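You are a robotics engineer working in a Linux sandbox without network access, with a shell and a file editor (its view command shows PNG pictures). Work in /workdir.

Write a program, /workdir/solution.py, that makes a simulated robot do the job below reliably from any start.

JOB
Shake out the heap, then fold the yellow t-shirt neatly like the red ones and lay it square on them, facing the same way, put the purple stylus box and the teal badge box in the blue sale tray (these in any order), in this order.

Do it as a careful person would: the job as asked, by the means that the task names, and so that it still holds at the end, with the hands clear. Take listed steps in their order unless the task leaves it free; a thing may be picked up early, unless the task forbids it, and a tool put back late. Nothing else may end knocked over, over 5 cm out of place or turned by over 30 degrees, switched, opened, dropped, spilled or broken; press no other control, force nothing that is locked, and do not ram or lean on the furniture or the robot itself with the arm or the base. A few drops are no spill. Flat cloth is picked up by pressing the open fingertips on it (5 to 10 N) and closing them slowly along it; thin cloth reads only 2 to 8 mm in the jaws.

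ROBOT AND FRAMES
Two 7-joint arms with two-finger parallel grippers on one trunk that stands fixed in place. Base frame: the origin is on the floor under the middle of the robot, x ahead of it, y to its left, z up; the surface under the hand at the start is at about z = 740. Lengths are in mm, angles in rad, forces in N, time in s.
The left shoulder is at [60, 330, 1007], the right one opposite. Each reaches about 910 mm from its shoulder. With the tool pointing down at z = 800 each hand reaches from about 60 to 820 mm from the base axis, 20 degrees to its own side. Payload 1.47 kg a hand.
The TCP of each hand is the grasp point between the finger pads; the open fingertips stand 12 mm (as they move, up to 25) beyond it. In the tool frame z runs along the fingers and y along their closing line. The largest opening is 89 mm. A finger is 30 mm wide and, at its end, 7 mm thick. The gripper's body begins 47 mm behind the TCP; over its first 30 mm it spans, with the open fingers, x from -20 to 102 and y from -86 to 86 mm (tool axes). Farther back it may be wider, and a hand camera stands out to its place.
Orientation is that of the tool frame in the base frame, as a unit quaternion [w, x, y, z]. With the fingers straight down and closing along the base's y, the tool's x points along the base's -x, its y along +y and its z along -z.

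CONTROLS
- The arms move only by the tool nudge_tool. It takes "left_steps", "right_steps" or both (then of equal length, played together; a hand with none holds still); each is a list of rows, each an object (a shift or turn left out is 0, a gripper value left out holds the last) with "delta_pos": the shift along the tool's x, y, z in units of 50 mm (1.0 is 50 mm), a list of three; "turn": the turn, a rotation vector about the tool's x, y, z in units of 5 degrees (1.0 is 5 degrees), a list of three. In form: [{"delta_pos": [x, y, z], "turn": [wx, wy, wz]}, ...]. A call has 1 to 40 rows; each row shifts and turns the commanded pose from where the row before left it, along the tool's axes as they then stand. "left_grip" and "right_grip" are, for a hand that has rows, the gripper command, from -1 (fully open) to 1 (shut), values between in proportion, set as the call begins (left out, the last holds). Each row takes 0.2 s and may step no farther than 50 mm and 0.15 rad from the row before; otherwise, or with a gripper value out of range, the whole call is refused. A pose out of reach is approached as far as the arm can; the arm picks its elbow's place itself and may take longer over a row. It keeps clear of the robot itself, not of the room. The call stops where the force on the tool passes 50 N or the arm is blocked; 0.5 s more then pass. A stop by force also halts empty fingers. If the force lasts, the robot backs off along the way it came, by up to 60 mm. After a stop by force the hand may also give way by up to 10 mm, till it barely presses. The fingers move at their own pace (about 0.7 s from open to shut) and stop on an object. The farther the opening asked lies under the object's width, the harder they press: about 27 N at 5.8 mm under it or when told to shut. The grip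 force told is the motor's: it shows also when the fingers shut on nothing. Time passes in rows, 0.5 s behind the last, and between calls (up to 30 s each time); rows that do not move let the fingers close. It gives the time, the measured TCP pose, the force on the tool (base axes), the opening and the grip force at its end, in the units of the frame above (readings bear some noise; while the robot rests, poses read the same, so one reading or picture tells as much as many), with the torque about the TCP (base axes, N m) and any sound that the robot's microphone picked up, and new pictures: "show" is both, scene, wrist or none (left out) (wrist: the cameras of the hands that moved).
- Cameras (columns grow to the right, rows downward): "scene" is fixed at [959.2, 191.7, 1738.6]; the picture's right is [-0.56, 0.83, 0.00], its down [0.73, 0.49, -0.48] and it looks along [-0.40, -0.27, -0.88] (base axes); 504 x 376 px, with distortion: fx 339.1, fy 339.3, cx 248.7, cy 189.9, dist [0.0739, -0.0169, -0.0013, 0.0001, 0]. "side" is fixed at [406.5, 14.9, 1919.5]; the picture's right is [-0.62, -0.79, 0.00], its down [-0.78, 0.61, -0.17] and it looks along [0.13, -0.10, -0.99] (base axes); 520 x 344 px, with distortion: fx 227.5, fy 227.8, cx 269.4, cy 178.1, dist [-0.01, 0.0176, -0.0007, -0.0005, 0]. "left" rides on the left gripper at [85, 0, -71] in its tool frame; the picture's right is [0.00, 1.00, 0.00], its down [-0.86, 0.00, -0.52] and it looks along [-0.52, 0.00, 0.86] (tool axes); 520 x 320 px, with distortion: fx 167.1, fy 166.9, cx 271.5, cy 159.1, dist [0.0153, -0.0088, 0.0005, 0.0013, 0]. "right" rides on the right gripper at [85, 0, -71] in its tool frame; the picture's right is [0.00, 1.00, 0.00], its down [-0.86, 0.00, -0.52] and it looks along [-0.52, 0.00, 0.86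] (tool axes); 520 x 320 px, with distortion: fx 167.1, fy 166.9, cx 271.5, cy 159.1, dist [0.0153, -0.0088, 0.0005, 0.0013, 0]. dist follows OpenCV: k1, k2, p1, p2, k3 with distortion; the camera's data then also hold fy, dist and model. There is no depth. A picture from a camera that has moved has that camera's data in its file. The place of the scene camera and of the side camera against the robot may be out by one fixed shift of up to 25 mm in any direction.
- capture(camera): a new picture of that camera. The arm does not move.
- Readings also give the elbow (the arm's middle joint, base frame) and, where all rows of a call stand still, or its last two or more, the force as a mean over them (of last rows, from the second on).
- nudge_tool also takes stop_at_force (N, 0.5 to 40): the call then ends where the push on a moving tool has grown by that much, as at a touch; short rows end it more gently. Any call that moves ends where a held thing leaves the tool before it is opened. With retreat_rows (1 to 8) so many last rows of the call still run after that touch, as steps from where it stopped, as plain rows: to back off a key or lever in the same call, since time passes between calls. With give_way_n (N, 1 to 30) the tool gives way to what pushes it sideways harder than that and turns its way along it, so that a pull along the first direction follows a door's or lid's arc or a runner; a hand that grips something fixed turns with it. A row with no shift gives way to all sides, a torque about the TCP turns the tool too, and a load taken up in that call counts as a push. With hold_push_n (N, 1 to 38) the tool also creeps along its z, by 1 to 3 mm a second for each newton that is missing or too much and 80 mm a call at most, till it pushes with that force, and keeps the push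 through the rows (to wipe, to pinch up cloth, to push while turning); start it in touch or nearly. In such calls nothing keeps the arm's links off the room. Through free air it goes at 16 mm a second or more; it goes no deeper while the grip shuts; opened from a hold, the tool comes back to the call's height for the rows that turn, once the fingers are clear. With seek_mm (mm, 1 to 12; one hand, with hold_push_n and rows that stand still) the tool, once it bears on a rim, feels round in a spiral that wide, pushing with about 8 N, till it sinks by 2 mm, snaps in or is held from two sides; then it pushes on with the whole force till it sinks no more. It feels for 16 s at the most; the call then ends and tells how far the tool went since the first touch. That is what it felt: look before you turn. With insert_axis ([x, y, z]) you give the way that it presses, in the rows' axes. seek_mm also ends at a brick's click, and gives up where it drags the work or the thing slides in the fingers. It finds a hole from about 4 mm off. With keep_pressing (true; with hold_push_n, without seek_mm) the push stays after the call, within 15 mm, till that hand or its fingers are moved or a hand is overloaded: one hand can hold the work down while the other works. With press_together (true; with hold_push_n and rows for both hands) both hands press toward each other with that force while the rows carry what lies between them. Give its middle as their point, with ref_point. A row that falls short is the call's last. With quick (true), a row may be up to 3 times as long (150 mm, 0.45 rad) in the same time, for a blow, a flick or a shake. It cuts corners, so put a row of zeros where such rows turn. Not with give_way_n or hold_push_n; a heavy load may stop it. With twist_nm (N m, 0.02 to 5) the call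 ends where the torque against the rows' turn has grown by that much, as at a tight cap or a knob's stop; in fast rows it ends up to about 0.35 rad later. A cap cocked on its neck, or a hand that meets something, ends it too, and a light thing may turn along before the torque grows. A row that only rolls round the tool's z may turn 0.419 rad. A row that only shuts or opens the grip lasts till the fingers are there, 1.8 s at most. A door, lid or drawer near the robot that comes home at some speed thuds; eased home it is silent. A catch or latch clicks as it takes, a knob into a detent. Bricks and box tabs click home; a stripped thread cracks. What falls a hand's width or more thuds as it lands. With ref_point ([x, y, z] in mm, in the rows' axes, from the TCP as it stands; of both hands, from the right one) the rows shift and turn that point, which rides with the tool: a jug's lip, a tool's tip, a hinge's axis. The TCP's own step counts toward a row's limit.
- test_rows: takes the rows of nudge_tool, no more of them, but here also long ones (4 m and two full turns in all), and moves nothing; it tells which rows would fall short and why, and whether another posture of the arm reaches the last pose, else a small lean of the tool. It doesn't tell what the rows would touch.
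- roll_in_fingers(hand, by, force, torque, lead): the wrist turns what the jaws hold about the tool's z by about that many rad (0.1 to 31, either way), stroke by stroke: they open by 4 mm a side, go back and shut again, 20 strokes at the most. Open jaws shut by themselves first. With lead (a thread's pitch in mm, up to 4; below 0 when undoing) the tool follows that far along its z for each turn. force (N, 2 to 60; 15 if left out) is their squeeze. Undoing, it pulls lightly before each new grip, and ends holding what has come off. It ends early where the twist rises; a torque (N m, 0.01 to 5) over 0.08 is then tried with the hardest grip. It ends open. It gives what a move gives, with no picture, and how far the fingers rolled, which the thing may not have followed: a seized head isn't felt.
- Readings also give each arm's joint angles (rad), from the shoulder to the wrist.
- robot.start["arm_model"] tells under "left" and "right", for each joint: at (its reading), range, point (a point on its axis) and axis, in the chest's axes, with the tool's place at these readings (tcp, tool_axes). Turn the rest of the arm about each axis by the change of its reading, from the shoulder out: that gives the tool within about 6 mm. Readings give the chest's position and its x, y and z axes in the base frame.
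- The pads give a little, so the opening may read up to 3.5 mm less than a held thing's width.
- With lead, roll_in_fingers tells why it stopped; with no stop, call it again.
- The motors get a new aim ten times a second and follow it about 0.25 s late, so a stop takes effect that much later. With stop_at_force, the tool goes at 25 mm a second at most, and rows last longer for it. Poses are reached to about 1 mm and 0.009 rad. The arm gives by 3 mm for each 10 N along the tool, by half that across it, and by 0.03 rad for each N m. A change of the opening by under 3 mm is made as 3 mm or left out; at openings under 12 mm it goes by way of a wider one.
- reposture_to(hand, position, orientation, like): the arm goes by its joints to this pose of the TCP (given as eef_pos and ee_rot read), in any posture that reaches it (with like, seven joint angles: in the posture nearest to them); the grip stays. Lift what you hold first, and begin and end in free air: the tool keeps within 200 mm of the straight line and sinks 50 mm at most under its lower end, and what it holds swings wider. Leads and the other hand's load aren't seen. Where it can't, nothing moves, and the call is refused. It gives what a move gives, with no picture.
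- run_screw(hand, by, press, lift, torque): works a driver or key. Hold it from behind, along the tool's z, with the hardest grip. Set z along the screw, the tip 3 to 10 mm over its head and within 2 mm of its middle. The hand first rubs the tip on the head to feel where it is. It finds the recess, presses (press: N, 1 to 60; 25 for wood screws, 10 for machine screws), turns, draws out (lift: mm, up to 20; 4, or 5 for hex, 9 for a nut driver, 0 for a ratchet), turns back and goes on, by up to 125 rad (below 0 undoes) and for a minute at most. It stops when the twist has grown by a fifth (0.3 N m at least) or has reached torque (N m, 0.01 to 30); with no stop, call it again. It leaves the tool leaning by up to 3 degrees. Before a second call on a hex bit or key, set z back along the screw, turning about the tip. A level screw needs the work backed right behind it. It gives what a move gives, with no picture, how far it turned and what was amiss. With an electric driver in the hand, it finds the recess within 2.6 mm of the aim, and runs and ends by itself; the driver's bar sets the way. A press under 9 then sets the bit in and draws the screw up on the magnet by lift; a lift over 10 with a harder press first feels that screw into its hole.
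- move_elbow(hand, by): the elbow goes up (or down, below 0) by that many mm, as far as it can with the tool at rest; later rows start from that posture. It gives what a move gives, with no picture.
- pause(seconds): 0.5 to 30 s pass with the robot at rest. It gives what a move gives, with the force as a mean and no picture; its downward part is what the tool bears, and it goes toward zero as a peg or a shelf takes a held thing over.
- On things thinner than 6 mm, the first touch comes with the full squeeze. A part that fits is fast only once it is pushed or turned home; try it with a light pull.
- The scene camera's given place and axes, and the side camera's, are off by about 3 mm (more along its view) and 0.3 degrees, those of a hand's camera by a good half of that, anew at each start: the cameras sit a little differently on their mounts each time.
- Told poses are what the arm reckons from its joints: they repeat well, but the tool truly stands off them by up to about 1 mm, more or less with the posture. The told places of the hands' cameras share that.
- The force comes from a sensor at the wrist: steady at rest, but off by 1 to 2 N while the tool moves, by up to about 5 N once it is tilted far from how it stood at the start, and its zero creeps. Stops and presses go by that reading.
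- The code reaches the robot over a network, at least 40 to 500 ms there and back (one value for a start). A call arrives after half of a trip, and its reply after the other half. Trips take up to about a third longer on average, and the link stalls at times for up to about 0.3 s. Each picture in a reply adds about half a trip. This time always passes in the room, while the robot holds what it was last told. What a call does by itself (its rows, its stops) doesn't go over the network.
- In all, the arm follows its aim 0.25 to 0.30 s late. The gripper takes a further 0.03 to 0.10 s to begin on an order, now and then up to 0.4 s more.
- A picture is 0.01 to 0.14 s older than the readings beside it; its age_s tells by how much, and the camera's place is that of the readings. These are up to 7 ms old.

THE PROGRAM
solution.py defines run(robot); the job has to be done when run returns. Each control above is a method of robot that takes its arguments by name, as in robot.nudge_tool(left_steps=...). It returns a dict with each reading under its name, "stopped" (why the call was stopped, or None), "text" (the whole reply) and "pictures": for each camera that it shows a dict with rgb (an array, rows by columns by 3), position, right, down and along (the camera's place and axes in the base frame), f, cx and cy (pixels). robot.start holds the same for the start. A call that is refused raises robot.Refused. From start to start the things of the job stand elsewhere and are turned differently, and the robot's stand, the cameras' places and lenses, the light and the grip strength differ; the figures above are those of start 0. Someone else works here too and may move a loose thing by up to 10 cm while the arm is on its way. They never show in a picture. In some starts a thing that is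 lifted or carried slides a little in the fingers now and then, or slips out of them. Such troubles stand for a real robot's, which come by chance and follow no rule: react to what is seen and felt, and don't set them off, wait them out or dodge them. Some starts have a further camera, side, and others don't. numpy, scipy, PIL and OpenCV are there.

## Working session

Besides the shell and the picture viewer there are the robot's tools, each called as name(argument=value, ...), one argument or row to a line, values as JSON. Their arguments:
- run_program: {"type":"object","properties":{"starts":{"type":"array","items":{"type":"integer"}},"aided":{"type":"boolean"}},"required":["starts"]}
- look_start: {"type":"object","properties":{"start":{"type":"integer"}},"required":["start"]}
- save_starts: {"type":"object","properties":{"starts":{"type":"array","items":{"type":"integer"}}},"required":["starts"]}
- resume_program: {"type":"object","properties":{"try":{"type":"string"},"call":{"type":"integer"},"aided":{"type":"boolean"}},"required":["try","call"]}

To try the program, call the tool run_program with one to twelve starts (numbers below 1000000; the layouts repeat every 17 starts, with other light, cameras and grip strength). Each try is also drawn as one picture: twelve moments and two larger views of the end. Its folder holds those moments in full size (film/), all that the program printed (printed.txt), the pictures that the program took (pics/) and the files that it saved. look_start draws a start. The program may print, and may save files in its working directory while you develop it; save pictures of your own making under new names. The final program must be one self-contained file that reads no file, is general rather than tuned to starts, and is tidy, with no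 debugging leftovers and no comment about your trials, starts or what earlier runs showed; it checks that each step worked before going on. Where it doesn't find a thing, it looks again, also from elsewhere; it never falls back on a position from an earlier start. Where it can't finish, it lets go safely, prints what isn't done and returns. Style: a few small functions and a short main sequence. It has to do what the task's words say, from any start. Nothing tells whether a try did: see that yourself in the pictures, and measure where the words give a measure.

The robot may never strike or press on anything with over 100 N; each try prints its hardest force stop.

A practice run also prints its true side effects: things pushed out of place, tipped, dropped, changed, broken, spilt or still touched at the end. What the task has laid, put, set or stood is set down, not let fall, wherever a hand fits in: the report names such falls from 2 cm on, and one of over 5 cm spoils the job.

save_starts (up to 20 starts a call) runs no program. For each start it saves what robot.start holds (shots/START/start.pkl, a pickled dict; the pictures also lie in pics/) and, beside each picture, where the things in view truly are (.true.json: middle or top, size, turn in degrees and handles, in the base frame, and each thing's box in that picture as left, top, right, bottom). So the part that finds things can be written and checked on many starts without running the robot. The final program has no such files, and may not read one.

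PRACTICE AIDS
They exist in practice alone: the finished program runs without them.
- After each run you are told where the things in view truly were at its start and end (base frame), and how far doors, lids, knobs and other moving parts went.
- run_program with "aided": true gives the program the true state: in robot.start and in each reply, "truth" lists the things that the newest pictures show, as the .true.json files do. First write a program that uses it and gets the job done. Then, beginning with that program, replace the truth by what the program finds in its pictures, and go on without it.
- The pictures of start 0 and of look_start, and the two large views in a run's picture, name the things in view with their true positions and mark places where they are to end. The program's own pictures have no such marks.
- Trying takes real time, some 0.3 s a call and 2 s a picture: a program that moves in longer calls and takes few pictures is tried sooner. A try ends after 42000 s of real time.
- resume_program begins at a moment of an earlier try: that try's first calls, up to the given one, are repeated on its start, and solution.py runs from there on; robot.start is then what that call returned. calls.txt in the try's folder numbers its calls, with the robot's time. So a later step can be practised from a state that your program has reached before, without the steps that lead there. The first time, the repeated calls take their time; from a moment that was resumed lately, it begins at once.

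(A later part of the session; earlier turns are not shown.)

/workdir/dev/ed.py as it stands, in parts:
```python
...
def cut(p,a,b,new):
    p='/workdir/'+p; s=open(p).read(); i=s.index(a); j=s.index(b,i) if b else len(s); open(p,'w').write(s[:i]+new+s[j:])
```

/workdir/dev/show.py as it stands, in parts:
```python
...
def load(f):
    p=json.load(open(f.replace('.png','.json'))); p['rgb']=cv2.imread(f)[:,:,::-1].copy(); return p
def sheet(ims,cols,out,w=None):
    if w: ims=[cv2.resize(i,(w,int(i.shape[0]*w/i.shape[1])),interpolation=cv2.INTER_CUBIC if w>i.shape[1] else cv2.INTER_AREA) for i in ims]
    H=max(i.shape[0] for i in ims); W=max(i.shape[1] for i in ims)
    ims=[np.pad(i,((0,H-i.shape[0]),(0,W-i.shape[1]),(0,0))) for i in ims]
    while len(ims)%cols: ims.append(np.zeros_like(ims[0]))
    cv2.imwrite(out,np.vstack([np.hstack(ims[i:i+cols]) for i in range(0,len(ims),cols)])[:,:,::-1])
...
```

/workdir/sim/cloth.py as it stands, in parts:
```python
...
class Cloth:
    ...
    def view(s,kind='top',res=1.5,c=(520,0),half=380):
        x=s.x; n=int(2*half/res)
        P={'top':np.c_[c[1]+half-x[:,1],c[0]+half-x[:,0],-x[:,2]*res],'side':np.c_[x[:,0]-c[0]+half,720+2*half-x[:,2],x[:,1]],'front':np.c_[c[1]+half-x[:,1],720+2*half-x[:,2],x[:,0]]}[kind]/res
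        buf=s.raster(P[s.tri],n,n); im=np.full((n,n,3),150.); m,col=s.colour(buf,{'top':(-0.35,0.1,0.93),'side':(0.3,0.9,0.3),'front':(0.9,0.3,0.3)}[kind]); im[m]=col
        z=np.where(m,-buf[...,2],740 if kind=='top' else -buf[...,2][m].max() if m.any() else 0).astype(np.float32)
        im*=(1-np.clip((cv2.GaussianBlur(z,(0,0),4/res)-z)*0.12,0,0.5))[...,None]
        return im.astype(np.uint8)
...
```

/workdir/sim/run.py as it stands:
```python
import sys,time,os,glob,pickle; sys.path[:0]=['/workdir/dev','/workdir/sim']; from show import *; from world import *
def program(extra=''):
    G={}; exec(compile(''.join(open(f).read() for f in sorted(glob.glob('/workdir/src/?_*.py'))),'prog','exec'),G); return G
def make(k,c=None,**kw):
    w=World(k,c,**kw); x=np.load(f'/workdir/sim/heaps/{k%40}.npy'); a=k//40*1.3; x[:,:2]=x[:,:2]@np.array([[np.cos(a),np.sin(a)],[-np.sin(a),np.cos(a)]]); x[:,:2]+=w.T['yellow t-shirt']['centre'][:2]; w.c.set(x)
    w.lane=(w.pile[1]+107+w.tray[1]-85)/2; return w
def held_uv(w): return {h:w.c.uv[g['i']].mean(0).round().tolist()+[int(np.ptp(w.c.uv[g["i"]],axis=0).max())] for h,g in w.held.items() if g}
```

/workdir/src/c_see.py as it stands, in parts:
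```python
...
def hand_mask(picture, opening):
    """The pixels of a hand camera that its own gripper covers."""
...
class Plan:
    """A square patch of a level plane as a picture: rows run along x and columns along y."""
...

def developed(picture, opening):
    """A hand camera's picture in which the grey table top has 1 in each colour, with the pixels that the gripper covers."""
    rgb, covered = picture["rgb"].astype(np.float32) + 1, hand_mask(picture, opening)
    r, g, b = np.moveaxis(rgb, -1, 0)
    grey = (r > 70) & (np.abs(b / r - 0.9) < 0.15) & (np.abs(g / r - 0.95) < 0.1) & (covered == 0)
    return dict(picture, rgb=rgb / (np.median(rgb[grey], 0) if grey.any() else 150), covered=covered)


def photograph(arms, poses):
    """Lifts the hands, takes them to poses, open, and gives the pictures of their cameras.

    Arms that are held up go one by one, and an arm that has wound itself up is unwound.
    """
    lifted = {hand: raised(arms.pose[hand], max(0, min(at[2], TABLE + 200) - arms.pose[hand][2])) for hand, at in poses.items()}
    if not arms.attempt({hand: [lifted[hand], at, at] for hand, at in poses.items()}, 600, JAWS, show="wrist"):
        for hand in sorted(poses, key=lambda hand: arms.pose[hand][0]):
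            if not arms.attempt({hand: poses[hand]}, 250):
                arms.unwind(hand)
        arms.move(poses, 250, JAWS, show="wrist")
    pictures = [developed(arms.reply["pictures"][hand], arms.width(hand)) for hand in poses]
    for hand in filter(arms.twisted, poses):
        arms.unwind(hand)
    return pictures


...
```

```bash
cd /workdir; ls dev; cat dev/logger.py dev/x7.py dev/ed.py; ls runs/017_start38; head -c 3000 runs/017_start38/log.txt
```

```text
base0.py
be.py
dry.py
e1.py
e2.py
e3.py
e4.py
ed.py
fake.py
geo.py
kin.py
kq.py
lg.sh
lib3.py
logger.py
looks.py
mv.py
ov.py
ov2.py
ov3.py
plan.py
rec.py
s1.py
s2.py
s3.py
s4.py
show.py
t.py
t2.py
v1.py
v2.py
v3.py
v4.py
v5.py
v6.py
v7.py
vis0.py
x1.py
x2.py
x3.py
x4.py
x5.py
x6.py
x7.py


import time as _time, sys as _sys, traceback as _tb
class _Logged:
    def __init__(s, robot):
        s._r = robot; s.start = robot.start; s.Refused = robot.Refused; s.n = 0; s.truth = {}; s.note(robot.start)
    def note(s, r):
        for t in r.get("truth", []) or []:
            if isinstance(t, dict) and not ("red" in t.get("name", "") and t["centre"][2] < 760): s.truth[t["name"]] = t
    def __getattr__(s, name):
        f = getattr(s._r, name)
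        def call(**k):
            import inspect
            t0 = _time.time(); r = f(**k); s.n += 1; s.note(r)
            who = "<".join([q.function for q in inspect.stack(0)[1:12] if q.function not in ("play", "move", "attempt", "run", "<module>") and q.function[0] not in "<_"][:2])
            if "left_eef_pos" in r:
                rows = len(k.get("left_steps") or k.get("right_steps") or [])
                line = f"{s.n} {_time.strftime('%H:%M')} {who} r{rows} t={r['time_s']} real={_time.time()-t0:.0f} " + " ".join(
                    f"{h[0].upper()}{np.round(r[h+'_eef_pos']).astype(int).tolist()} F{np.round(r[h+'_wrist_force']).astype(int).tolist()} w{r[h+'_width']}".replace(", ", ",") for h in HANDS if name != "nudge_tool" or h + "_steps" in k) + (f" STOP {r['stopped'][:110]}" if r["stopped"] else "")
                if r.get("right_elbow", [0, 0])[1] < -440: line += f" ELBOW {r['right_elbow']}"
                for word in ("thud", "short", "sound", "hear"):
                    if word in r.get("text", ""): i = r["text"].index(word); line += " | " + r["text"][max(0, i - 60):i + 80].replace("\n", " ")
                _say(line)
            for t in r.get("truth", []) or []:
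                if isinstance(t, dict) and "yellow" in t.get("name", ""): _say("      " + str({a: b for a, b in t.items() if a not in ("name", "box")}).replace(".0,", ",").replace(".0]", "]").replace(", ", ","))
            return r
        return call
def _say(*a):
    open("log.txt", "a").write(" ".join(map(str, a)) + "\n")
def _blk(b): return f"block {np.round(b.middle)} {b.angle:.1f} {b.length:.0f}x{b.width:.0f}"
def _sh(s): return f"shirt {np.round(s.at([0, 0]))} {s.angle:.1f} score {s.matches(EDGE, NORMALS).mean():.2f} flat {lies_flat(s)} print {s.shows_print()} hem {distance(s.hem_corner(1), s.hem_corner(-1)):.0f} cuffs {np.round(s.cuff(-1))} {np.round(s.cuff(1))}"
def _fmt(v):
    n = type(v).__name__
    if n == "Block": return _blk(v)
    if n == "Frame": return _sh(v)
    if n == "Sight": return f"sight {np.round(v.middle)} area {v.mask.sum()*4/1000:.0f} hidden {len(v.hidden)} views {len(v.views)} ink {v.ink.sum()}"
    if n in ("Arms", "Room", "function"): return ""
    if isinstance(v, dict): return "{" + " ".join(f"{k}:{_fmt(x)}" for k, x in v.items()) + "}"
    if isinstance(v, (list, tuple)): return "(" + " ".join(_fmt(x) for x in v) + ")"
    if isinstance(v, (np.ndarray, float)): return str(np.round(v).astype(int).tolist()).replace(" ", "")
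    return str(v)
def _trace(*names, args=True):
    for _n in names:
        def _w(*a, _f=globals()[_n], _n=_n, **k):
            if args: _say(">>", _n, *[_fmt(x) for x in a if type(x).__name__ != "Sight"])
            try: r = _f(*a, **k)
            except Exception as e: _say("!!", _n, repr(e)); raise
            if r is not None: _say("<<", _n, _fmt(r))
            return r
        globals()[_n] = _w


MOST_MOVES = 14
_trace("trail", "spread", "lay_from_hem", "turn_hem", "lay_down", "fold_side", "fold_in_half", "stack", "check_stack", "pick_box", "place_box", "put_aside", "pinch")
_trace("find_shirt", "find_hem", "find_pile", "find_tray", "locate_box", "shake_out", "fit_shirt", args=False)
_squared = squared
def squared(sight, length, leeway, step):
    block = Block(sight.outline); _say("squared", step, _blk(block), "out", round(block.beyond(sight.outline).max()))
    return _squared(sight, length, leeway, step)
_lay_down = lay_down
_again = [0]
def lay_down(arms, room):
    _say("TROUBLE", repr(_sys.exc_info()[1]))
    if any(q.name in ("fold", "stack", "check_stack") for q in _tb.extract_tb(_sys.exc_info()[2])):
        _again[0] += 1
        if _again[0] > 1: _lay_down(arms, room); raise SystemExit("back end")
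    return _lay_down(arms, room)
_run = run
def run(robot):
    try: _run(_Logged(robot))
    except SystemExit as e: _say("EXIT", e)
    except Exception: _say(_tb.format_exc())
_check_stack = check_stack
def check_stack(arms, room):
    pile = room.pile
    try: _check_stack(arms, room)
    finally:
        try:
            photograph(arms, {"right": pose(pile.middle + [0, 250], 50, 90, -12)}); photograph(arms, {"right": pose(pile.middle + [235, 40], 50, 0, -5)}); arms.move({"right": arms.shifted("right", dz=200)})
        except Trouble as e: _say("side view", e)
_check_stack2 = check_stack
def check_stack(arms, room):
    _check_stack2(arms, room)
    if distance(room.pile.middle, [407, -526]) < 9 and not _again[0]: raise Trouble("forced")
def sub(p,*pairs):
    p='/workdir/'+p; s=open(p).read()
    for a,b in pairs:
        assert a in s,(p,a)
        s=s.replace(a,b)
    open(p,'w').write(s)
def cut(p,a,b,new):
    p='/workdir/'+p; s=open(p).read(); i=s.index(a); j=s.index(b,i) if b else len(s); open(p,'w').write(s[:i]+new+s[j:])
calls.txt
film.png
log.txt
printed.txt
solution.py
1 23:26 unwind r0 t=3.8 real=22 L[450,330,1050] F[0,0,0] w89.0 R[392,-247,1055] F[0,0,0] w89.0 ELBOW [51.1, -498.0, 1253.0]
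      {'centre': [675,-559,775],'corners': [[701,-469,750],[558,-507,744],[661,-662,745],[787,-606,747]],'top_z': 867,'own_corners': [[595,-566,742],[667,-537,741],[706,-654,741],[605,-495,743]],'lies_open': 0.17,'neck': [775,-597,742]}
2 23:26 unwind r0 t=7.4 real=14 L[450,330,1050] F[0,0,0] w89.0 R[450,-330,1050] F[0,0,0] w89.0
      {'centre': [675,-559,775],'corners': [[701,-469,750],[558,-507,744],[661,-662,745],[787,-606,747]],'top_z': 867,'own_corners': [[595,-566,742],[667,-537,741],[706,-654,741],[605,-495,743]],'lies_open': 0.17,'neck': [775,-597,742]}
3 23:27 photograph<look_down r3 t=9.5 real=12 R[394,-419,1093] F[0,0,0] w89.0
      {'centre': [675,-559,775],'corners': [[701,-469,750],[558,-507,744],[661,-662,745],[787,-606,747]],'top_z': 867,'own_corners': [[595,-566,742],[667,-537,741],[706,-654,741],[605,-495,743]],'lies_open': 0.17,'neck': [775,-597,742]}
4 23:27 photograph<look_down r3 t=10.9 real=6 R[354,-506,1104] F[0,0,0] w89.0
      {'centre': [675,-559,775],'corners': [[701,-469,750],[558,-507,744],[661,-662,745],[787,-606,747]],'top_z': 867,'own_corners': [[595,-566,742],[667,-537,741],[706,-654,741],[605,-495,743]],'lies_open': 0.17,'neck': [775,-597,742]}
<< find_pile block [ 346. -507.] 2.4 221x196
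5 23:27 photograph<look_down r4 t=12.7 real=7 L[532,400,1080] F[0,0,0] w89.0
      {'centre': [675,-559,775],'corners': [[701,-469,750],[558,-507,744],[661,-662,745],[787,-606,747]],'top_z': 867,'own_corners': [[595,-566,742],[667,-537,741],[706,-654,741],[605,-495,743]],'lies_open': 0.17,'neck': [775,-597,742]}
<< find_tray block [642. 278.] -2.3 153x166
6 23:27 photograph<lane_pictures r6 t=15.6 real=13 L[405,113,1148] F[0,0,0] w89.0 R[406,-147,1150] F[0,0,0] w89.0
      {'centre': [675,-559,775],'corners': [[701,-469,750],[558,-507,744],[661,-662,745],[787,-606,747]],'top_z': 867,'own_corners': [[595,-566,742],[667,-537,741],[706,-654,741],[605,-495,743]],'lies_open': 0.17,'neck': [775,-597,742]}
7 23:27 find_shirt<shake_out r3 t=17.4 real=6 L[399,366,1094] F[0,0,0] w89.0
      {'centre': [675,-559,775],'corners': [[701,-469,750],[558,-507,744],[661,-662,745],[787,-606,747]],'top_z': 867,'own_corners': [[595,-566,742],[667,-537,741],[706,-654,741],[605,-495,743]],'lies_open': 0.17,'neck': [775,-597,742]}
8 23:27 photograph<look_down r6 t=20.1 real=12 R[597,-520,1119] F[0,0,0] w89.0
      {'centre': [675,-559,775],'corners': [[701,-469,750],[558,-507,744],[661,-662,745],[787,-606,747]],'top_z': 867,'own_corners': [[595,-566,742],[667,-537,741],[706,-654,741],[605,-495,743]],'lies_open': 0.17,'neck': [775,-597,742]}
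<< find_shirt sight [ 676. -563.] area 29 hidden 0 views 3 ink 0
>> trail  
9 23:27 trail<shake_out r1 t=21.3 real=5 L[400,365,1094] F[0,0,0] w89.0
      {'centre': [675,-559,775],'corners': [[701,-469,750],[558,-507,744],[661,-662,745],[787,-606,747]],'top_z': 867,'own_corners': [[595,-566,7
```

```bash
cd /workdir; cat dev/mv.py dev/be.py dev/dry.py; ls sim; ls shots/0 shots/0/pics; cat shots/0/pics/*left*.true.json | head -80
```

```text
import sys,re
for d in sys.argv[1:]:
    print('==',d); out=[]; tr=None; prev=None
    for l in open(d+'/log.txt'):
        l=l.rstrip()
        if l.startswith('      {'): tr=eval(l); continue
        m=re.match(r'(\d+) (\d\d:\d\d) ',l)
        if m:
            n=m.group(1); clock=m.group(2)
            if 'STOP' in l and 'spread' not in l and 'touch_down' not in l or 'ELBOW' in l and float(l.split('ELBOW')[1].split(',')[1])<-490: print('     ',re.sub(r' real=\d+','',l)[:220])
            continue
        l=re.sub(r'\[ +','[',re.sub(r'\.(?=[ \]])','',l)); l=re.sub(r' +',' ',l)
        if l.startswith('<< find_shirt'): print(f'{n} {clock}',l[19:].replace(' hidden 0','').replace(' views 2',''),'|',*[str(c[:2]).replace(' ','') for c in tr['own_corners']],'n'+str(tr['neck'][:2]).replace(' ',''),tr['lies_open'])
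        elif l.startswith('<< fit_shirt'):
            if l!=prev: print('     fit',l[19:].replace('False','-').replace('True','Y'))
            prev=l
        elif re.match(r'<< (find_hem|trail|spread|lay_down|find_tray|shake_out|find_pile|locate_box|pick_box)|>> (pinch|lay_down|check_stack|pick_box|place_box|fold_|stack|put_aside)',l): pass
        elif l.startswith('TROUBLE'): pass
        else: print('    ',l[:150])
import sys,re; sys.path[:0]=['/workdir/dev']; from plan import *
def row(d):
    log=open(d+'/log.txt').read(); px,py=map(float,re.findall(r'find_pile block \[ *(\S+) +(\S+)\]',log)[-1]); y=float(re.findall(r'shake_out shirt \[ *\S+ +(\S+?)\]',log)[-1])
    F=sorted(os.path.basename(f) for f in glob.glob(d+'/pics/*_right.png')); both=[f for f in F if os.path.exists(d+'/pics/'+f.replace('right','left'))]; after=[f for f in F if f>both[-1]]
    ims=[planview(d+'/pics/'+f.replace('right','left'),(px+110,y),570,6,1.5) for f in both[-4:]]
    side=[f for f in after if load(d+'/pics/'+f)['along'][2]>-0.9]; top=[f for f in after if f not in side]
    ims.append(planview(d+'/pics/'+top[-1],(px,py),330,55,330/380))
    for f in side: ims.append(cv2.resize(load(d+'/pics/'+f)['rgb'][::-1,::-1][0:190,155:345].copy(),None,fx=2,fy=2,interpolation=cv2.INTER_CUBIC))
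    return ims
if __name__=='__main__':
    R=[row(glob.glob('/workdir/runs/'+d+'*')[0]) for d in sys.argv[1:]]; n=4 if max(map(len,R))>5 else 5
    sheet([im for r in R for im in r+[r[0]*0]*(-len(r)%n)],n,'/workdir/view/a.png')
import sys; sys.path[:0]=['/workdir/sim']
from run import *
os.makedirs('/tmp/dry',exist_ok=True); src=open('/workdir/solution.py').read(); os.chdir('/tmp/dry'); open('log.txt','w')
G={}; exec(compile(src,'solution','exec'),G); k=int(sys.argv[1])
c=Cloth(kb=0.004,drag=0.003,damp=1.0,ndamp=0.8,seam=0.0,mu=0.4,muc=0.3); w=make(k,c)
if len(sys.argv)>2: r=w.T['folded red t-shirt']['centre']; w.c.flat([r[0]+120,0],float(sys.argv[2]),int(sys.argv[3]))
o=w.reply
def reply(*a,**kw):
    r=o(*a,**kw); r['left_grasp_force']=0; 
    if not r['pictures']: r.pop('truth')
    return r
fr=[]
def ons(w):
    if int(round(w.t*50))%25==0 and os.environ.get("T0") and float(os.environ["T0"])<w.t<float(os.environ["T1"]): fr.append(lab(c.view(c=(400,-280),res=2.4,half=420),f"{w.t:.1f} zmin {c.x[:,2].min()-740:.0f} zmax {c.x[:,2].max()-740:.0f}"))
w.onstep=ons
w.reply=reply; G['run'](w); print(w.t,w.awake)
if fr: sheet(fr,6,"/workdir/view/a.png")
cloth.py
heaps
jit.py
mkheaps.py
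run.py
showpol.py
t1.py
t2.py
t3.py
t4.py
t5.py
t6.py
t7.py
t8.py
world.py
shots/0:
pics
start.pkl

shots/0/pics:
000_left.json
000_left.png
000_left.true.json
000_right.json
000_right.png
000_right.true.json
000_scene.json
000_scene.png
000_scene.true.json
000_side.json
000_side.png
000_side.true.json
{"time_s": 0.0, "things": [{"name": "yellow t-shirt", "centre": [711.0, -528.0, 775.0], "corners": [[737.0, -439.0, 752.0], [605.0, -456.0, 744.0], [719.0, -641.0, 743.0], [812.0, -595.0, 747.0]], "top_z": 867.0, "own_corners": [[631.0, -521.0, 742.0], [707.0, -505.0, 741.0], [724.0, -627.0, 741.0], [653.0, -453.0, 743.0]], "lies_open": 0.17, "neck": [802.0, -584.0, 742.0], "box": [37, 176, 120, 245]}, {"name": "purple stylus box", "centre": [556.0, 262.0, 761.0], "size": [60.0, 40.0, 24.0], "yaw": -91.0, "tilt": 0, "foot_top_z": [749.0, 773.0], "box": [323, 158, 350, 175]}, {"name": "sale tray", "top": [676.0, 254.0, 753.0], "size": [154.0, 144.0], "yaw": -94.0}, {"name": "teal badge box", "centre": [413.0, 279.0, 760.0], "size": [70.0, 40.0, 28.0], "yaw": -23.0, "tilt": 8, "foot_top_z": [740.0, 779.0], "box": [339, 96, 374, 133]}, {"name": "sale board", "centre": [596.0, 259.0, 744.0], "size": [170.0, 320.0, 9.0], "yaw": -94.0, "tilt": 0, "foot_top_z": [740.0, 749.0], "box": [295, 120, 382, 211]}, {"name": "folded red t-shirt", "centre": [406.0, -524.0, 771.0], "size": [215.0, 244.0, 21.0], "yaw": -91.0, "tilt": 0, "foot_top_z": [761.0, 781.0], "box": [-33, 52, 77, 158]}]}
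```

save_starts(
  starts=[38,42,100,101,102,103,104,105,106,107,108,109,110,111,112,113,114,115,116,117],
)

```text
shots/38: start.pkl, pics/000_scene.true.json, pics/000_right.true.json, pics/000_left.true.json, pics/000_side.true.json
shots/42: start.pkl, pics/000_scene.true.json, pics/000_right.true.json, pics/000_left.true.json, pics/000_side.true.json
shots/100: start.pkl, pics/000_scene.true.json, pics/000_right.true.json, pics/000_left.true.json, pics/000_side.true.json
shots/101: start.pkl, pics/000_scene.true.json, pics/000_right.true.json, pics/000_left.true.json, pics/000_side.true.json
shots/102: start.pkl, pics/000_scene.true.json, pics/000_right.true.json, pics/000_left.true.json, pics/000_side.true.json
shots/103: start.pkl, pics/000_scene.true.json, pics/000_right.true.json, pics/000_left.true.json, pics/000_side.true.json
shots/104: start.pkl, pics/000_scene.true.json, pics/000_right.true.json, pics/000_left.true.json, pics/000_side.true.json
shots/105: start.pkl, pics/000_scene.true.json, pics/000_right.true.json, pics/000_left.true.json, pics/000_side.true.json
shots/106: start.pkl, pics/000_scene.true.json, pics/000_right.true.json, pics/000_left.true.json, pics/000_side.true.json
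shots/107: start.pkl, pics/000_scene.true.json, pics/000_right.true.json, pics/000_left.true.json, pics/000_side.true.json
shots/108: start.pkl, pics/000_scene.true.json, pics/000_right.true.json, pics/000_left.true.json, pics/000_side.true.json
shots/109: start.pkl, pics/000_scene.true.json, pics/000_right.true.json, pics/000_left.true.json, pics/000_side.true.json
shots/110: start.pkl, pics/000_scene.true.json, pics/000_right.true.json, pics/000_left.true.json, pics/000_side.true.json
shots/111: start.pkl, pics/000_scene.true.json, pics/000_right.true.json, pics/000_left.true.json, pics/000_side.true.json
shots/112: start.pkl, pics/000_scene.true.json, pics/000_right.true.json, pics/000_left.true.json, pics/000_side.true.json
shots/113: start.pkl, pics/000_scene.true.json, pics/000_right.true.json, pics/000_left.true.json, pics/000_side.true.json
shots/114: start.pkl, pics/000_scene.true.json, pics/000_right.true.json, pics/000_left.true.json, pics/000_side.true.json
shots/115: start.pkl, pics/000_scene.true.json, pics/000_right.true.json, pics/000_left.true.json, pics/000_side.true.json
shots/116: start.pkl, pics/000_scene.true.json, pics/000_right.true.json, pics/000_left.true.json, pics/000_side.true.json
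shots/117: start.pkl, pics/000_scene.true.json, pics/000_right.true.json, pics/000_left.true.json, pics/000_side.true.json
```

```bash
cd /workdir; ls shots; cat dev/plan.py
```

```text
0
1
10
100
101
102
103
104
105
106
107
108
109
11
110
111
112
113
114
115
116
117
12
13
14
15
16
2
3
38
4
42
5
6
7
8
9
import sys; sys.path[:0]=['/workdir/dev','/workdir/sim']; from run import *
G=program(); globals().update({k:v for k,v in G.items() if k[0]!='_'})
def planview(f,mid=(510,20),size=600,h=6,step=1.0):
    P=[load(q) for q in(f,f.replace('left','right')) if os.path.exists(q)] if 'left' in f else [load(f)]
    pl=Plan(mid,size,h,step); V=[]
    for p in P: p['covered']=hand_mask(p,89); V.append(pl.view(p))
    im=V[0][0] if len(V)==1 else np.where((V[0][1]&((pl.y>np.mean([p['position'][1] for p in P]))|~V[1][1]))[...,None],V[0][0],V[1][0])
    im=np.ascontiguousarray(im[::-1,::-1]); n=im.shape[0]
    for v in range(-1000,1100,50):
        r=n-1-int((v-pl.origin[0])/step); c=n-1-int((v-pl.origin[1])/step)
        if 0<=r<n: cv2.line(im,(0,r),(8,r),(0,255,255)); cv2.putText(im,str(v),(10,r+3),0,0.3,(0,255,255))
        if 0<=c<n: cv2.line(im,(c,n),(c,n-8),(0,255,255)); cv2.putText(im,str(v),(c-10,n-10),0,0.3,(0,255,255))
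    return lab(im,f.split('/')[-3]+' '+os.path.basename(f)[:3])
if __name__=='__main__':
    cols=int(sys.argv[1]); mid=eval(sys.argv[2]); size=int(sys.argv[3]); step=float(sys.argv[4])
    sheet([planview(f,mid,size,step=step) for f in sys.argv[5:]],cols,'/workdir/view/a.png')
```

```bash
cd /workdir; cat sim/run.py | head -40; cat > dev/c1.py <<'E'
import sys; sys.path[:0]=['/workdir/dev']; from plan import *
ims=[]
for s in [38,42]+list(range(100,118)):
    p=load(f'shots/{s}/pics/000_left.png'); ims.append(lab(np.ascontiguousarray(p['rgb'][20:260,100:460]),str(s)))
sheet(ims,5,'view/a.png')
E
python3 dev/c1.py
```

```text
import sys,time,os,glob,pickle; sys.path[:0]=['/workdir/dev','/workdir/sim']; from show import *; from world import *
def program(extra=''):
    G={}; exec(compile(''.join(open(f).read() for f in sorted(glob.glob('/workdir/src/?_*.py'))),'prog','exec'),G); return G
def make(k,c=None,**kw):
    w=World(k,c,**kw); x=np.load(f'/workdir/sim/heaps/{k%40}.npy'); a=k//40*1.3; x[:,:2]=x[:,:2]@np.array([[np.cos(a),np.sin(a)],[-np.sin(a),np.cos(a)]]); x[:,:2]+=w.T['yellow t-shirt']['centre'][:2]; w.c.set(x)
    w.lane=(w.pile[1]+107+w.tray[1]-85)/2; return w
def held_uv(w): return {h:w.c.uv[g['i']].mean(0).round().tolist()+[int(np.ptp(w.c.uv[g["i"]],axis=0).max())] for h,g in w.held.items() if g}
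```

View /workdir/view/a.png

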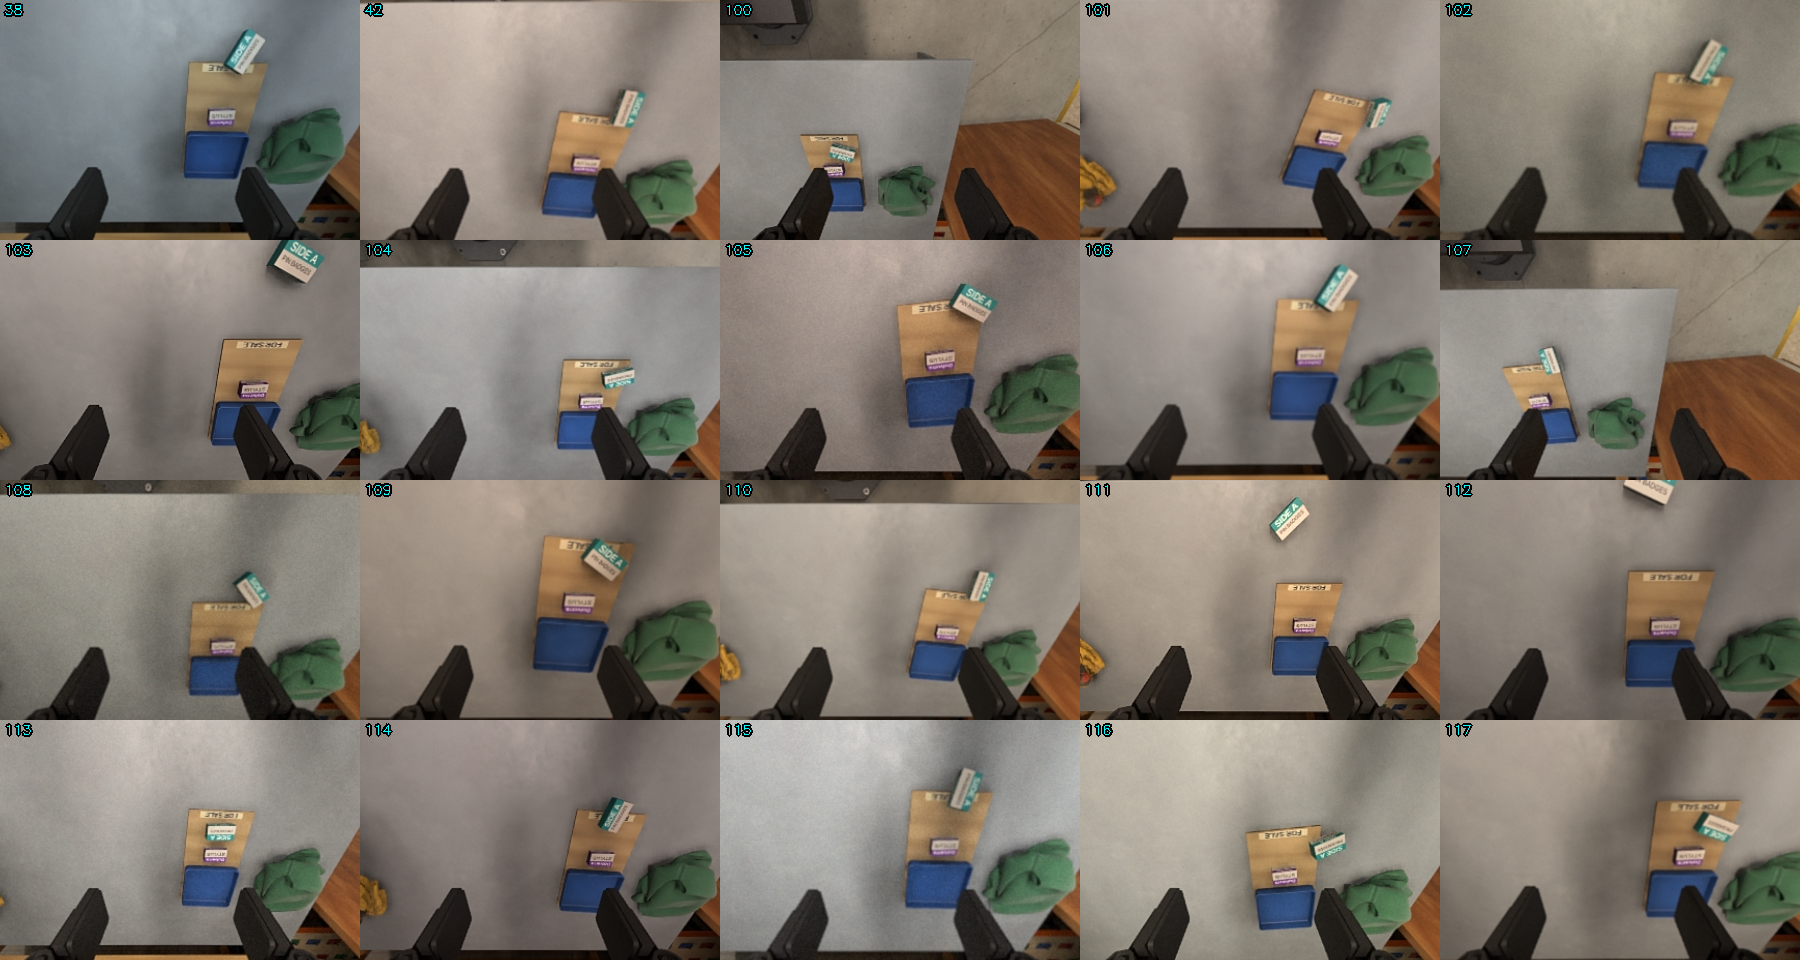

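```bash
cd /workdir; cat dev/show.py; cat > dev/c2.py <<'E'
import sys; sys.path[:0]=['/workdir/dev']; from plan import *
import json
for s in sorted(map(int,os.listdir('shots'))):
  o=[]
  for h in ('left','right'):
    p=load(f'shots/{s}/pics/000_{h}.png'); p['covered']=hand_mask(p,89)
    pl=Plan([500,-50],300,0,4); rgb,seen=pl.view(p); m=np.median(rgb[seen].astype(float),0)+1
    d=developed(p,89); w=((p['rgb'].astype(float)+1)/d['rgb'])[0,0]
    o.append(f"{h[0]} {m.round()} g/r {m[1]/m[0]:.2f} b/r {m[2]/m[0]:.2f} wb {w.round()} g/r {w[1]/w[0]:.2f} b/r {w[2]/w[0]:.2f}")
  print(s,*o,sep=' | ')
E
python3 dev/c2.py
```

```text
import sys,json,numpy as np,cv2,glob,os
sys.path.insert(0,'/workdir/dev'); from geo import *
def load(f):
    p=json.load(open(f.replace('.png','.json'))); p['rgb']=cv2.imread(f)[:,:,::-1].copy(); return p
def sheet(ims,cols,out,w=None):
    if w: ims=[cv2.resize(i,(w,int(i.shape[0]*w/i.shape[1])),interpolation=cv2.INTER_CUBIC if w>i.shape[1] else cv2.INTER_AREA) for i in ims]
    H=max(i.shape[0] for i in ims); W=max(i.shape[1] for i in ims)
    ims=[np.pad(i,((0,H-i.shape[0]),(0,W-i.shape[1]),(0,0))) for i in ims]
    while len(ims)%cols: ims.append(np.zeros_like(ims[0]))
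    cv2.imwrite(out,np.vstack([np.hstack(ims[i:i+cols]) for i in range(0,len(ims),cols)])[:,:,::-1])
def lab(im,t):
    im=np.ascontiguousarray(im); cv2.putText(im,t,(4,14),0,0.45,(0,0,0),3); cv2.putText(im,t,(4,14),0,0.45,(0,255,255),1); return im
if __name__=='__main__':
    cols=int(sys.argv[1]); w=int(sys.argv[2]); fs=[f for f in sys.argv[3:] if f.endswith('.png')]
    sheet([lab(cv2.imread(f)[:,:,::-1],f.split('/')[-3][:12]+' '+os.path.basename(f)[:-4]) for f in fs],cols,'/workdir/view/a.png',w)
0 | l [143. 134. 124.] g/r 0.94 b/r 0.87 wb [143. 133. 123.] g/r 0.93 b/r 0.86 | r [146. 137. 129.] g/r 0.94 b/r 0.88 wb [141. 133. 123.] g/r 0.94 b/r 0.87
1 | l [156. 146. 134.] g/r 0.94 b/r 0.86 wb [146. 136. 124.] g/r 0.93 b/r 0.85 | r [193. 177. 160.] g/r 0.92 b/r 0.83 wb [184. 169. 152.] g/r 0.92 b/r 0.83
2 | l [157. 144. 129.] g/r 0.92 b/r 0.82 wb [148. 136. 121.] g/r 0.92 b/r 0.82 | r [166. 156. 145.] g/r 0.94 b/r 0.87 wb [152. 142. 130.] g/r 0.93 b/r 0.86
3 | l [155. 143. 132.] g/r 0.92 b/r 0.85 wb [149. 138. 127.] g/r 0.93 b/r 0.85 | r [157. 151. 142.] g/r 0.96 b/r 0.90 wb [154. 147. 138.] g/r 0.95 b/r 0.90
4 | l [148. 137. 126.] g/r 0.93 b/r 0.85 wb [138. 127. 117.] g/r 0.92 b/r 0.85 | r [156. 147. 141.] g/r 0.94 b/r 0.90 wb [144. 135. 129.] g/r 0.94 b/r 0.90
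5 | l [135. 130. 120.] g/r 0.96 b/r 0.89 wb [127. 122. 112.] g/r 0.96 b/r 0.88 | r [144. 134. 122.] g/r 0.93 b/r 0.85 wb [136. 127. 114.] g/r 0.93 b/r 0.84
6 | l [158. 152. 143.] g/r 0.96 b/r 0.91 wb [142. 133. 116.] g/r 0.94 b/r 0.82 | r [169. 162. 150.] g/r 0.96 b/r 0.89 wb [148. 143. 131.] g/r 0.97 b/r 0.89
7 | l [154. 149. 145.] g/r 0.97 b/r 0.94 wb [150. 144. 136.] g/r 0.96 b/r 0.91 | r [194. 185. 179.] g/r 0.95 b/r 0.92 wb [175. 164. 154.] g/r 0.94 b/r 0.88
8 | l [144. 144. 140.] g/r 1.00 b/r 0.97 wb [132. 131. 126.] g/r 0.99 b/r 0.95 | r [160. 151. 141.] g/r 0.94 b/r 0.88 wb [143. 133. 124.] g/r 0.93 b/r 0.87
9 | l [177. 167. 156.] g/r 0.94 b/r 0.88 wb [177. 167. 157.] g/r 0.94 b/r 0.89 | r [174. 167. 156.] g/r 0.96 b/r 0.90 wb [169. 161. 150.] g/r 0.95 b/r 0.89
10 | l [116. 115. 109.] g/r 0.99 b/r 0.94 wb [114. 113. 107.] g/r 0.99 b/r 0.94 | r [138. 129. 118.] g/r 0.93 b/r 0.86 wb [127. 118. 107.] g/r 0.93 b/r 0.84
11 | l [149. 142. 131.] g/r 0.95 b/r 0.88 wb [145. 138. 127.] g/r 0.95 b/r 0.88 | r [157. 150. 138.] g/r 0.96 b/r 0.88 wb [151. 143. 131.] g/r 0.95 b/r 0.87
12 | l [176. 162. 150.] g/r 0.92 b/r 0.85 wb [160. 148. 137.] g/r 0.92 b/r 0.86 | r [173. 160. 151.] g/r 0.92 b/r 0.87 wb [158. 146. 137.] g/r 0.92 b/r 0.87
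13 | l [174. 168. 162.] g/r 0.97 b/r 0.93 wb [158. 147. 132.] g/r 0.93 b/r 0.84 | r [185. 178. 166.] g/r 0.96 b/r 0.90 wb [173. 163. 151.] g/r 0.94 b/r 0.87
14 | l [171. 164. 159.] g/r 0.96 b/r 0.93 wb [162. 151. 141.] g/r 0.93 b/r 0.87 | r [175. 177. 173.] g/r 1.01 b/r 0.99 wb [156. 158. 152.] g/r 1.01 b/r 0.97
15 | l [154. 142. 125.] g/r 0.92 b/r 0.81 wb [155. 143. 126.] g/r 0.92 b/r 0.81 | r [205. 192. 176.] g/r 0.94 b/r 0.86 wb [193. 181. 164.] g/r 0.94 b/r 0.85
16 | l [142. 139. 134.] g/r 0.98 b/r 0.94 wb [136. 132. 126.] g/r 0.97 b/r 0.93 | r [127. 129. 128.] g/r 1.02 b/r 1.01 wb [120. 120. 118.] g/r 1.00 b/r 0.98
38 | l [126. 136. 141.] g/r 1.08 b/r 1.12 wb [111. 107.  98.] g/r 0.96 b/r 0.88 | r [151. 143. 135.] g/r 0.95 b/r 0.89 wb [146. 138. 129.] g/r 0.95 b/r 0.88
42 | l [177. 164. 153.] g/r 0.93 b/r 0.86 wb [164. 151. 142.] g/r 0.92 b/r 0.87 | r [226. 204. 189.] g/r 0.90 b/r 0.84 wb [203. 183. 169.] g/r 0.90 b/r 0.83
100 | l [144. 139. 134.] g/r 0.97 b/r 0.93 wb [140. 131. 117.] g/r 0.94 b/r 0.84 | r [153. 149. 144.] g/r 0.97 b/r 0.94 wb [151. 146. 141.] g/r 0.97 b/r 0.93
101 | l [157. 147. 137.] g/r 0.94 b/r 0.87 wb [150. 140. 131.] g/r 0.93 b/r 0.87 | r [139. 138. 129.] g/r 0.99 b/r 0.93 wb [125. 123. 113.] g/r 0.98 b/r 0.90
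102 | l [145. 138. 124.] g/r 0.95 b/r 0.86 wb [140. 134. 121.] g/r 0.96 b/r 0.86 | r [163. 154. 140.] g/r 0.94 b/r 0.86 wb [155. 146. 132.] g/r 0.94 b/r 0.85
103 | l [141. 133. 127.] g/r 0.94 b/r 0.90 wb [137. 129. 123.] g/r 0.94 b/r 0.90 | r [154. 144. 137.] g/r 0.94 b/r 0.89 wb [140. 131. 123.] g/r 0.94 b/r 0.88
104 | l [163. 162. 159.] g/r 0.99 b/r 0.98 wb [152. 149. 145.] g/r 0.98 b/r 0.95 | r [151. 149. 147.] g/r 0.99 b/r 0.97 wb [128. 126. 124.] g/r 0.98 b/r 0.97
105 | l [149. 137. 129.] g/r 0.92 b/r 0.87 wb [142. 130. 123.] g/r 0.92 b/r 0.87 | r [158. 144. 134.] g/r 0.91 b/r 0.85 wb [146. 133. 124.] g/r 0.91 b/r 0.85
106 | l [155. 148. 142.] g/r 0.95 b/r 0.92 wb [150. 143. 137.] g/r 0.95 b/r 0.91 | r [184. 174. 162.] g/r 0.95 b/r 0.88 wb [176. 166. 154.] g/r 0.94 b/r 0.88
107 | l [155. 151. 146.] g/r 0.97 b/r 0.94 wb [152. 143. 128.] g/r 0.94 b/r 0.84 | r [160. 158. 157.] g/r 0.99 b/r 0.98 wb [156. 154. 153.] g/r 0.99 b/r 0.98
108 | l [145. 141. 132.] g/r 0.97 b/r 0.91 wb [141. 136. 125.] g/r 0.96 b/r 0.89 | r [190. 182. 165.] g/r 0.96 b/r 0.87 wb [170. 162. 145.] g/r 0.95 b/r 0.85
109 | l [151. 138. 124.] g/r 0.91 b/r 0.82 wb [148. 135. 122.] g/r 0.91 b/r 0.82 | r [156. 146. 137.] g/r 0.94 b/r 0.88 wb [152. 142. 133.] g/r 0.93 b/r 0.87
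110 | l [168. 159. 146.] g/r 0.95 b/r 0.87 wb [153. 142. 131.] g/r 0.93 b/r 0.86 | r [166. 154. 144.] g/r 0.93 b/r 0.87 wb [149. 138. 127.] g/r 0.93 b/r 0.85
111 | l [168. 155. 139.] g/r 0.92 b/r 0.83 wb [160. 147. 133.] g/r 0.92 b/r 0.83 | r [168. 160. 147.] g/r 0.95 b/r 0.88 wb [153. 143. 131.] g/r 0.93 b/r 0.86
112 | l [138. 129. 120.] g/r 0.94 b/r 0.87 wb [134. 125. 116.] g/r 0.93 b/r 0.87 | r [161. 151. 139.] g/r 0.94 b/r 0.86 wb [155. 146. 133.] g/r 0.94 b/r 0.86
113 | l [162. 157. 151.] g/r 0.97 b/r 0.93 wb [154. 150. 143.] g/r 0.97 b/r 0.93 | r [179. 166. 154.] g/r 0.93 b/r 0.86 wb [175. 162. 150.] g/r 0.93 b/r 0.86
114 | l [138. 128. 123.] g/r 0.93 b/r 0.89 wb [132. 122. 117.] g/r 0.92 b/r 0.89 | r [151. 146. 143.] g/r 0.97 b/r 0.95 wb [136. 131. 126.] g/r 0.96 b/r 0.93
115 | l [179. 179. 176.] g/r 1.00 b/r 0.98 wb [171. 171. 168.] g/r 1.00 b/r 0.98 | r [180. 169. 158.] g/r 0.94 b/r 0.88 wb [167. 154. 140.] g/r 0.92 b/r 0.84
116 | l [179. 173. 160.] g/r 0.97 b/r 0.89 wb [172. 167. 154.] g/r 0.97 b/r 0.90 | r [195. 170. 152.] g/r 0.87 b/r 0.78 wb [192. 168. 149.] g/r 0.87 b/r 0.78
117 | l [151. 141. 129.] g/r 0.93 b/r 0.85 wb [153. 143. 131.] g/r 0.93 b/r 0.86 | r [165. 153. 142.] g/r 0.93 b/r 0.86 wb [155. 144. 132.] g/r 0.93 b/r 0.85
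```

```bash
cd /workdir; cp -r src src_v6; PYTHONPATH=dev python3 - <<'E'
from ed import *
cut('src/c_see.py','def developed','def photograph','''def developed(picture, opening):
    """A hand camera's picture in which the grey table top has 1 in each colour, with the pixels that the gripper covers."""
    picture = dict(picture, rgb=picture["rgb"].astype(np.float32) + 1, covered=hand_mask(picture, opening))
    plan = Plan(picture["position"], 900, 0, 5.0)
    rgb, seen = plan.view(picture)
    grey = seen & (np.abs(plan.x - 550) < 210) & (rgb.min(-1) > np.maximum(0.68 * rgb.max(-1), 60))
    return dict(picture, rgb=picture["rgb"] / (np.median(rgb[grey], 0) if grey.any() else 150))


''')
E
cat > dev/c3.py <<'E'
import sys; sys.path[:0]=['/workdir/dev']; from plan import *
import json, matplotlib
E
python3 dev/c3.py; cat > dev/c3.py <<'E'
import sys; sys.path[:0]=['/workdir/dev']; from plan import *
import json
# scatter of log chroma for things
W=700; canvas=np.full((W,W,3),255,np.uint8)
def put(px,col):
    u=np.log(px[:,0]/px[:,1]); v=np.log(px[:,2]/px[:,1])
    c=((u+1.5)/3*W).astype(int); r=((1.2-v)/3*W).astype(int); ok=(c>=0)&(c<W)&(r>=0)&(r<W); canvas[r[ok],c[ok]]=col
rs=np.random.RandomState(0)
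for s in sorted(map(int,os.listdir('shots'))):
  for h in ('left','right'):
    f=f'shots/{s}/pics/000_{h}.png'; p=developed(load(f),89); T={t['name']:t for t in json.load(open(f.replace('.png','.true.json')))['things']}
    for n,col,hh,rad in (('sale board',(150,110,60),9,None),('teal badge box',(0,200,200),30,18),('purple stylus box',(160,0,200),33,18),('sale tray',(0,0,255),20,50),('folded red t-shirt',(255,0,0),41,80),('yellow t-shirt',(230,200,0),60,50),('green',(0,150,0),50,50)):
        k=[q for q in T if n in q]
        if not k or not rad: continue
        t=T[k[0]]; c=t.get('centre',t.get('top')); pl=Plan(c,2*rad,hh,1.0 if rad<30 else 3); rgb,seen=pl.view(p); px=rgb[seen&(rgb.max(-1)>0.3)]
        if len(px): put(px[rs.rand(len(px))<300/len(px)],col)
for x in np.arange(-1.5,1.6,0.25):
    c=int((x+1.5)/3*W); cv2.line(canvas,(c,0),(c,W),(225,225,225)); cv2.putText(canvas,f"{np.exp(x):.2f}",(c,W-5),0,0.35,(0,0,0))
    r=int((1.2-x)/3*W); cv2.line(canvas,(0,r),(W,r),(225,225,225)); cv2.putText(canvas,f"{np.exp(x):.2f}",(2,r),0,0.35,(0,0,0))
sheet([canvas],1,'view/a.png',1100); print(T.keys())
E
python3 dev/c3.py
```

```text
dict_keys(['yellow t-shirt', 'purple stylus box', 'sale tray', 'teal badge box', 'sale board', 'blue sale tray', 'folded red t-shirt'])Traceback (most recent call last):
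  File "/workdir/dev/c3.py", line 2, in <module>
    import json, matplotlib
ModuleNotFoundError: No module named 'matplotlib'
```

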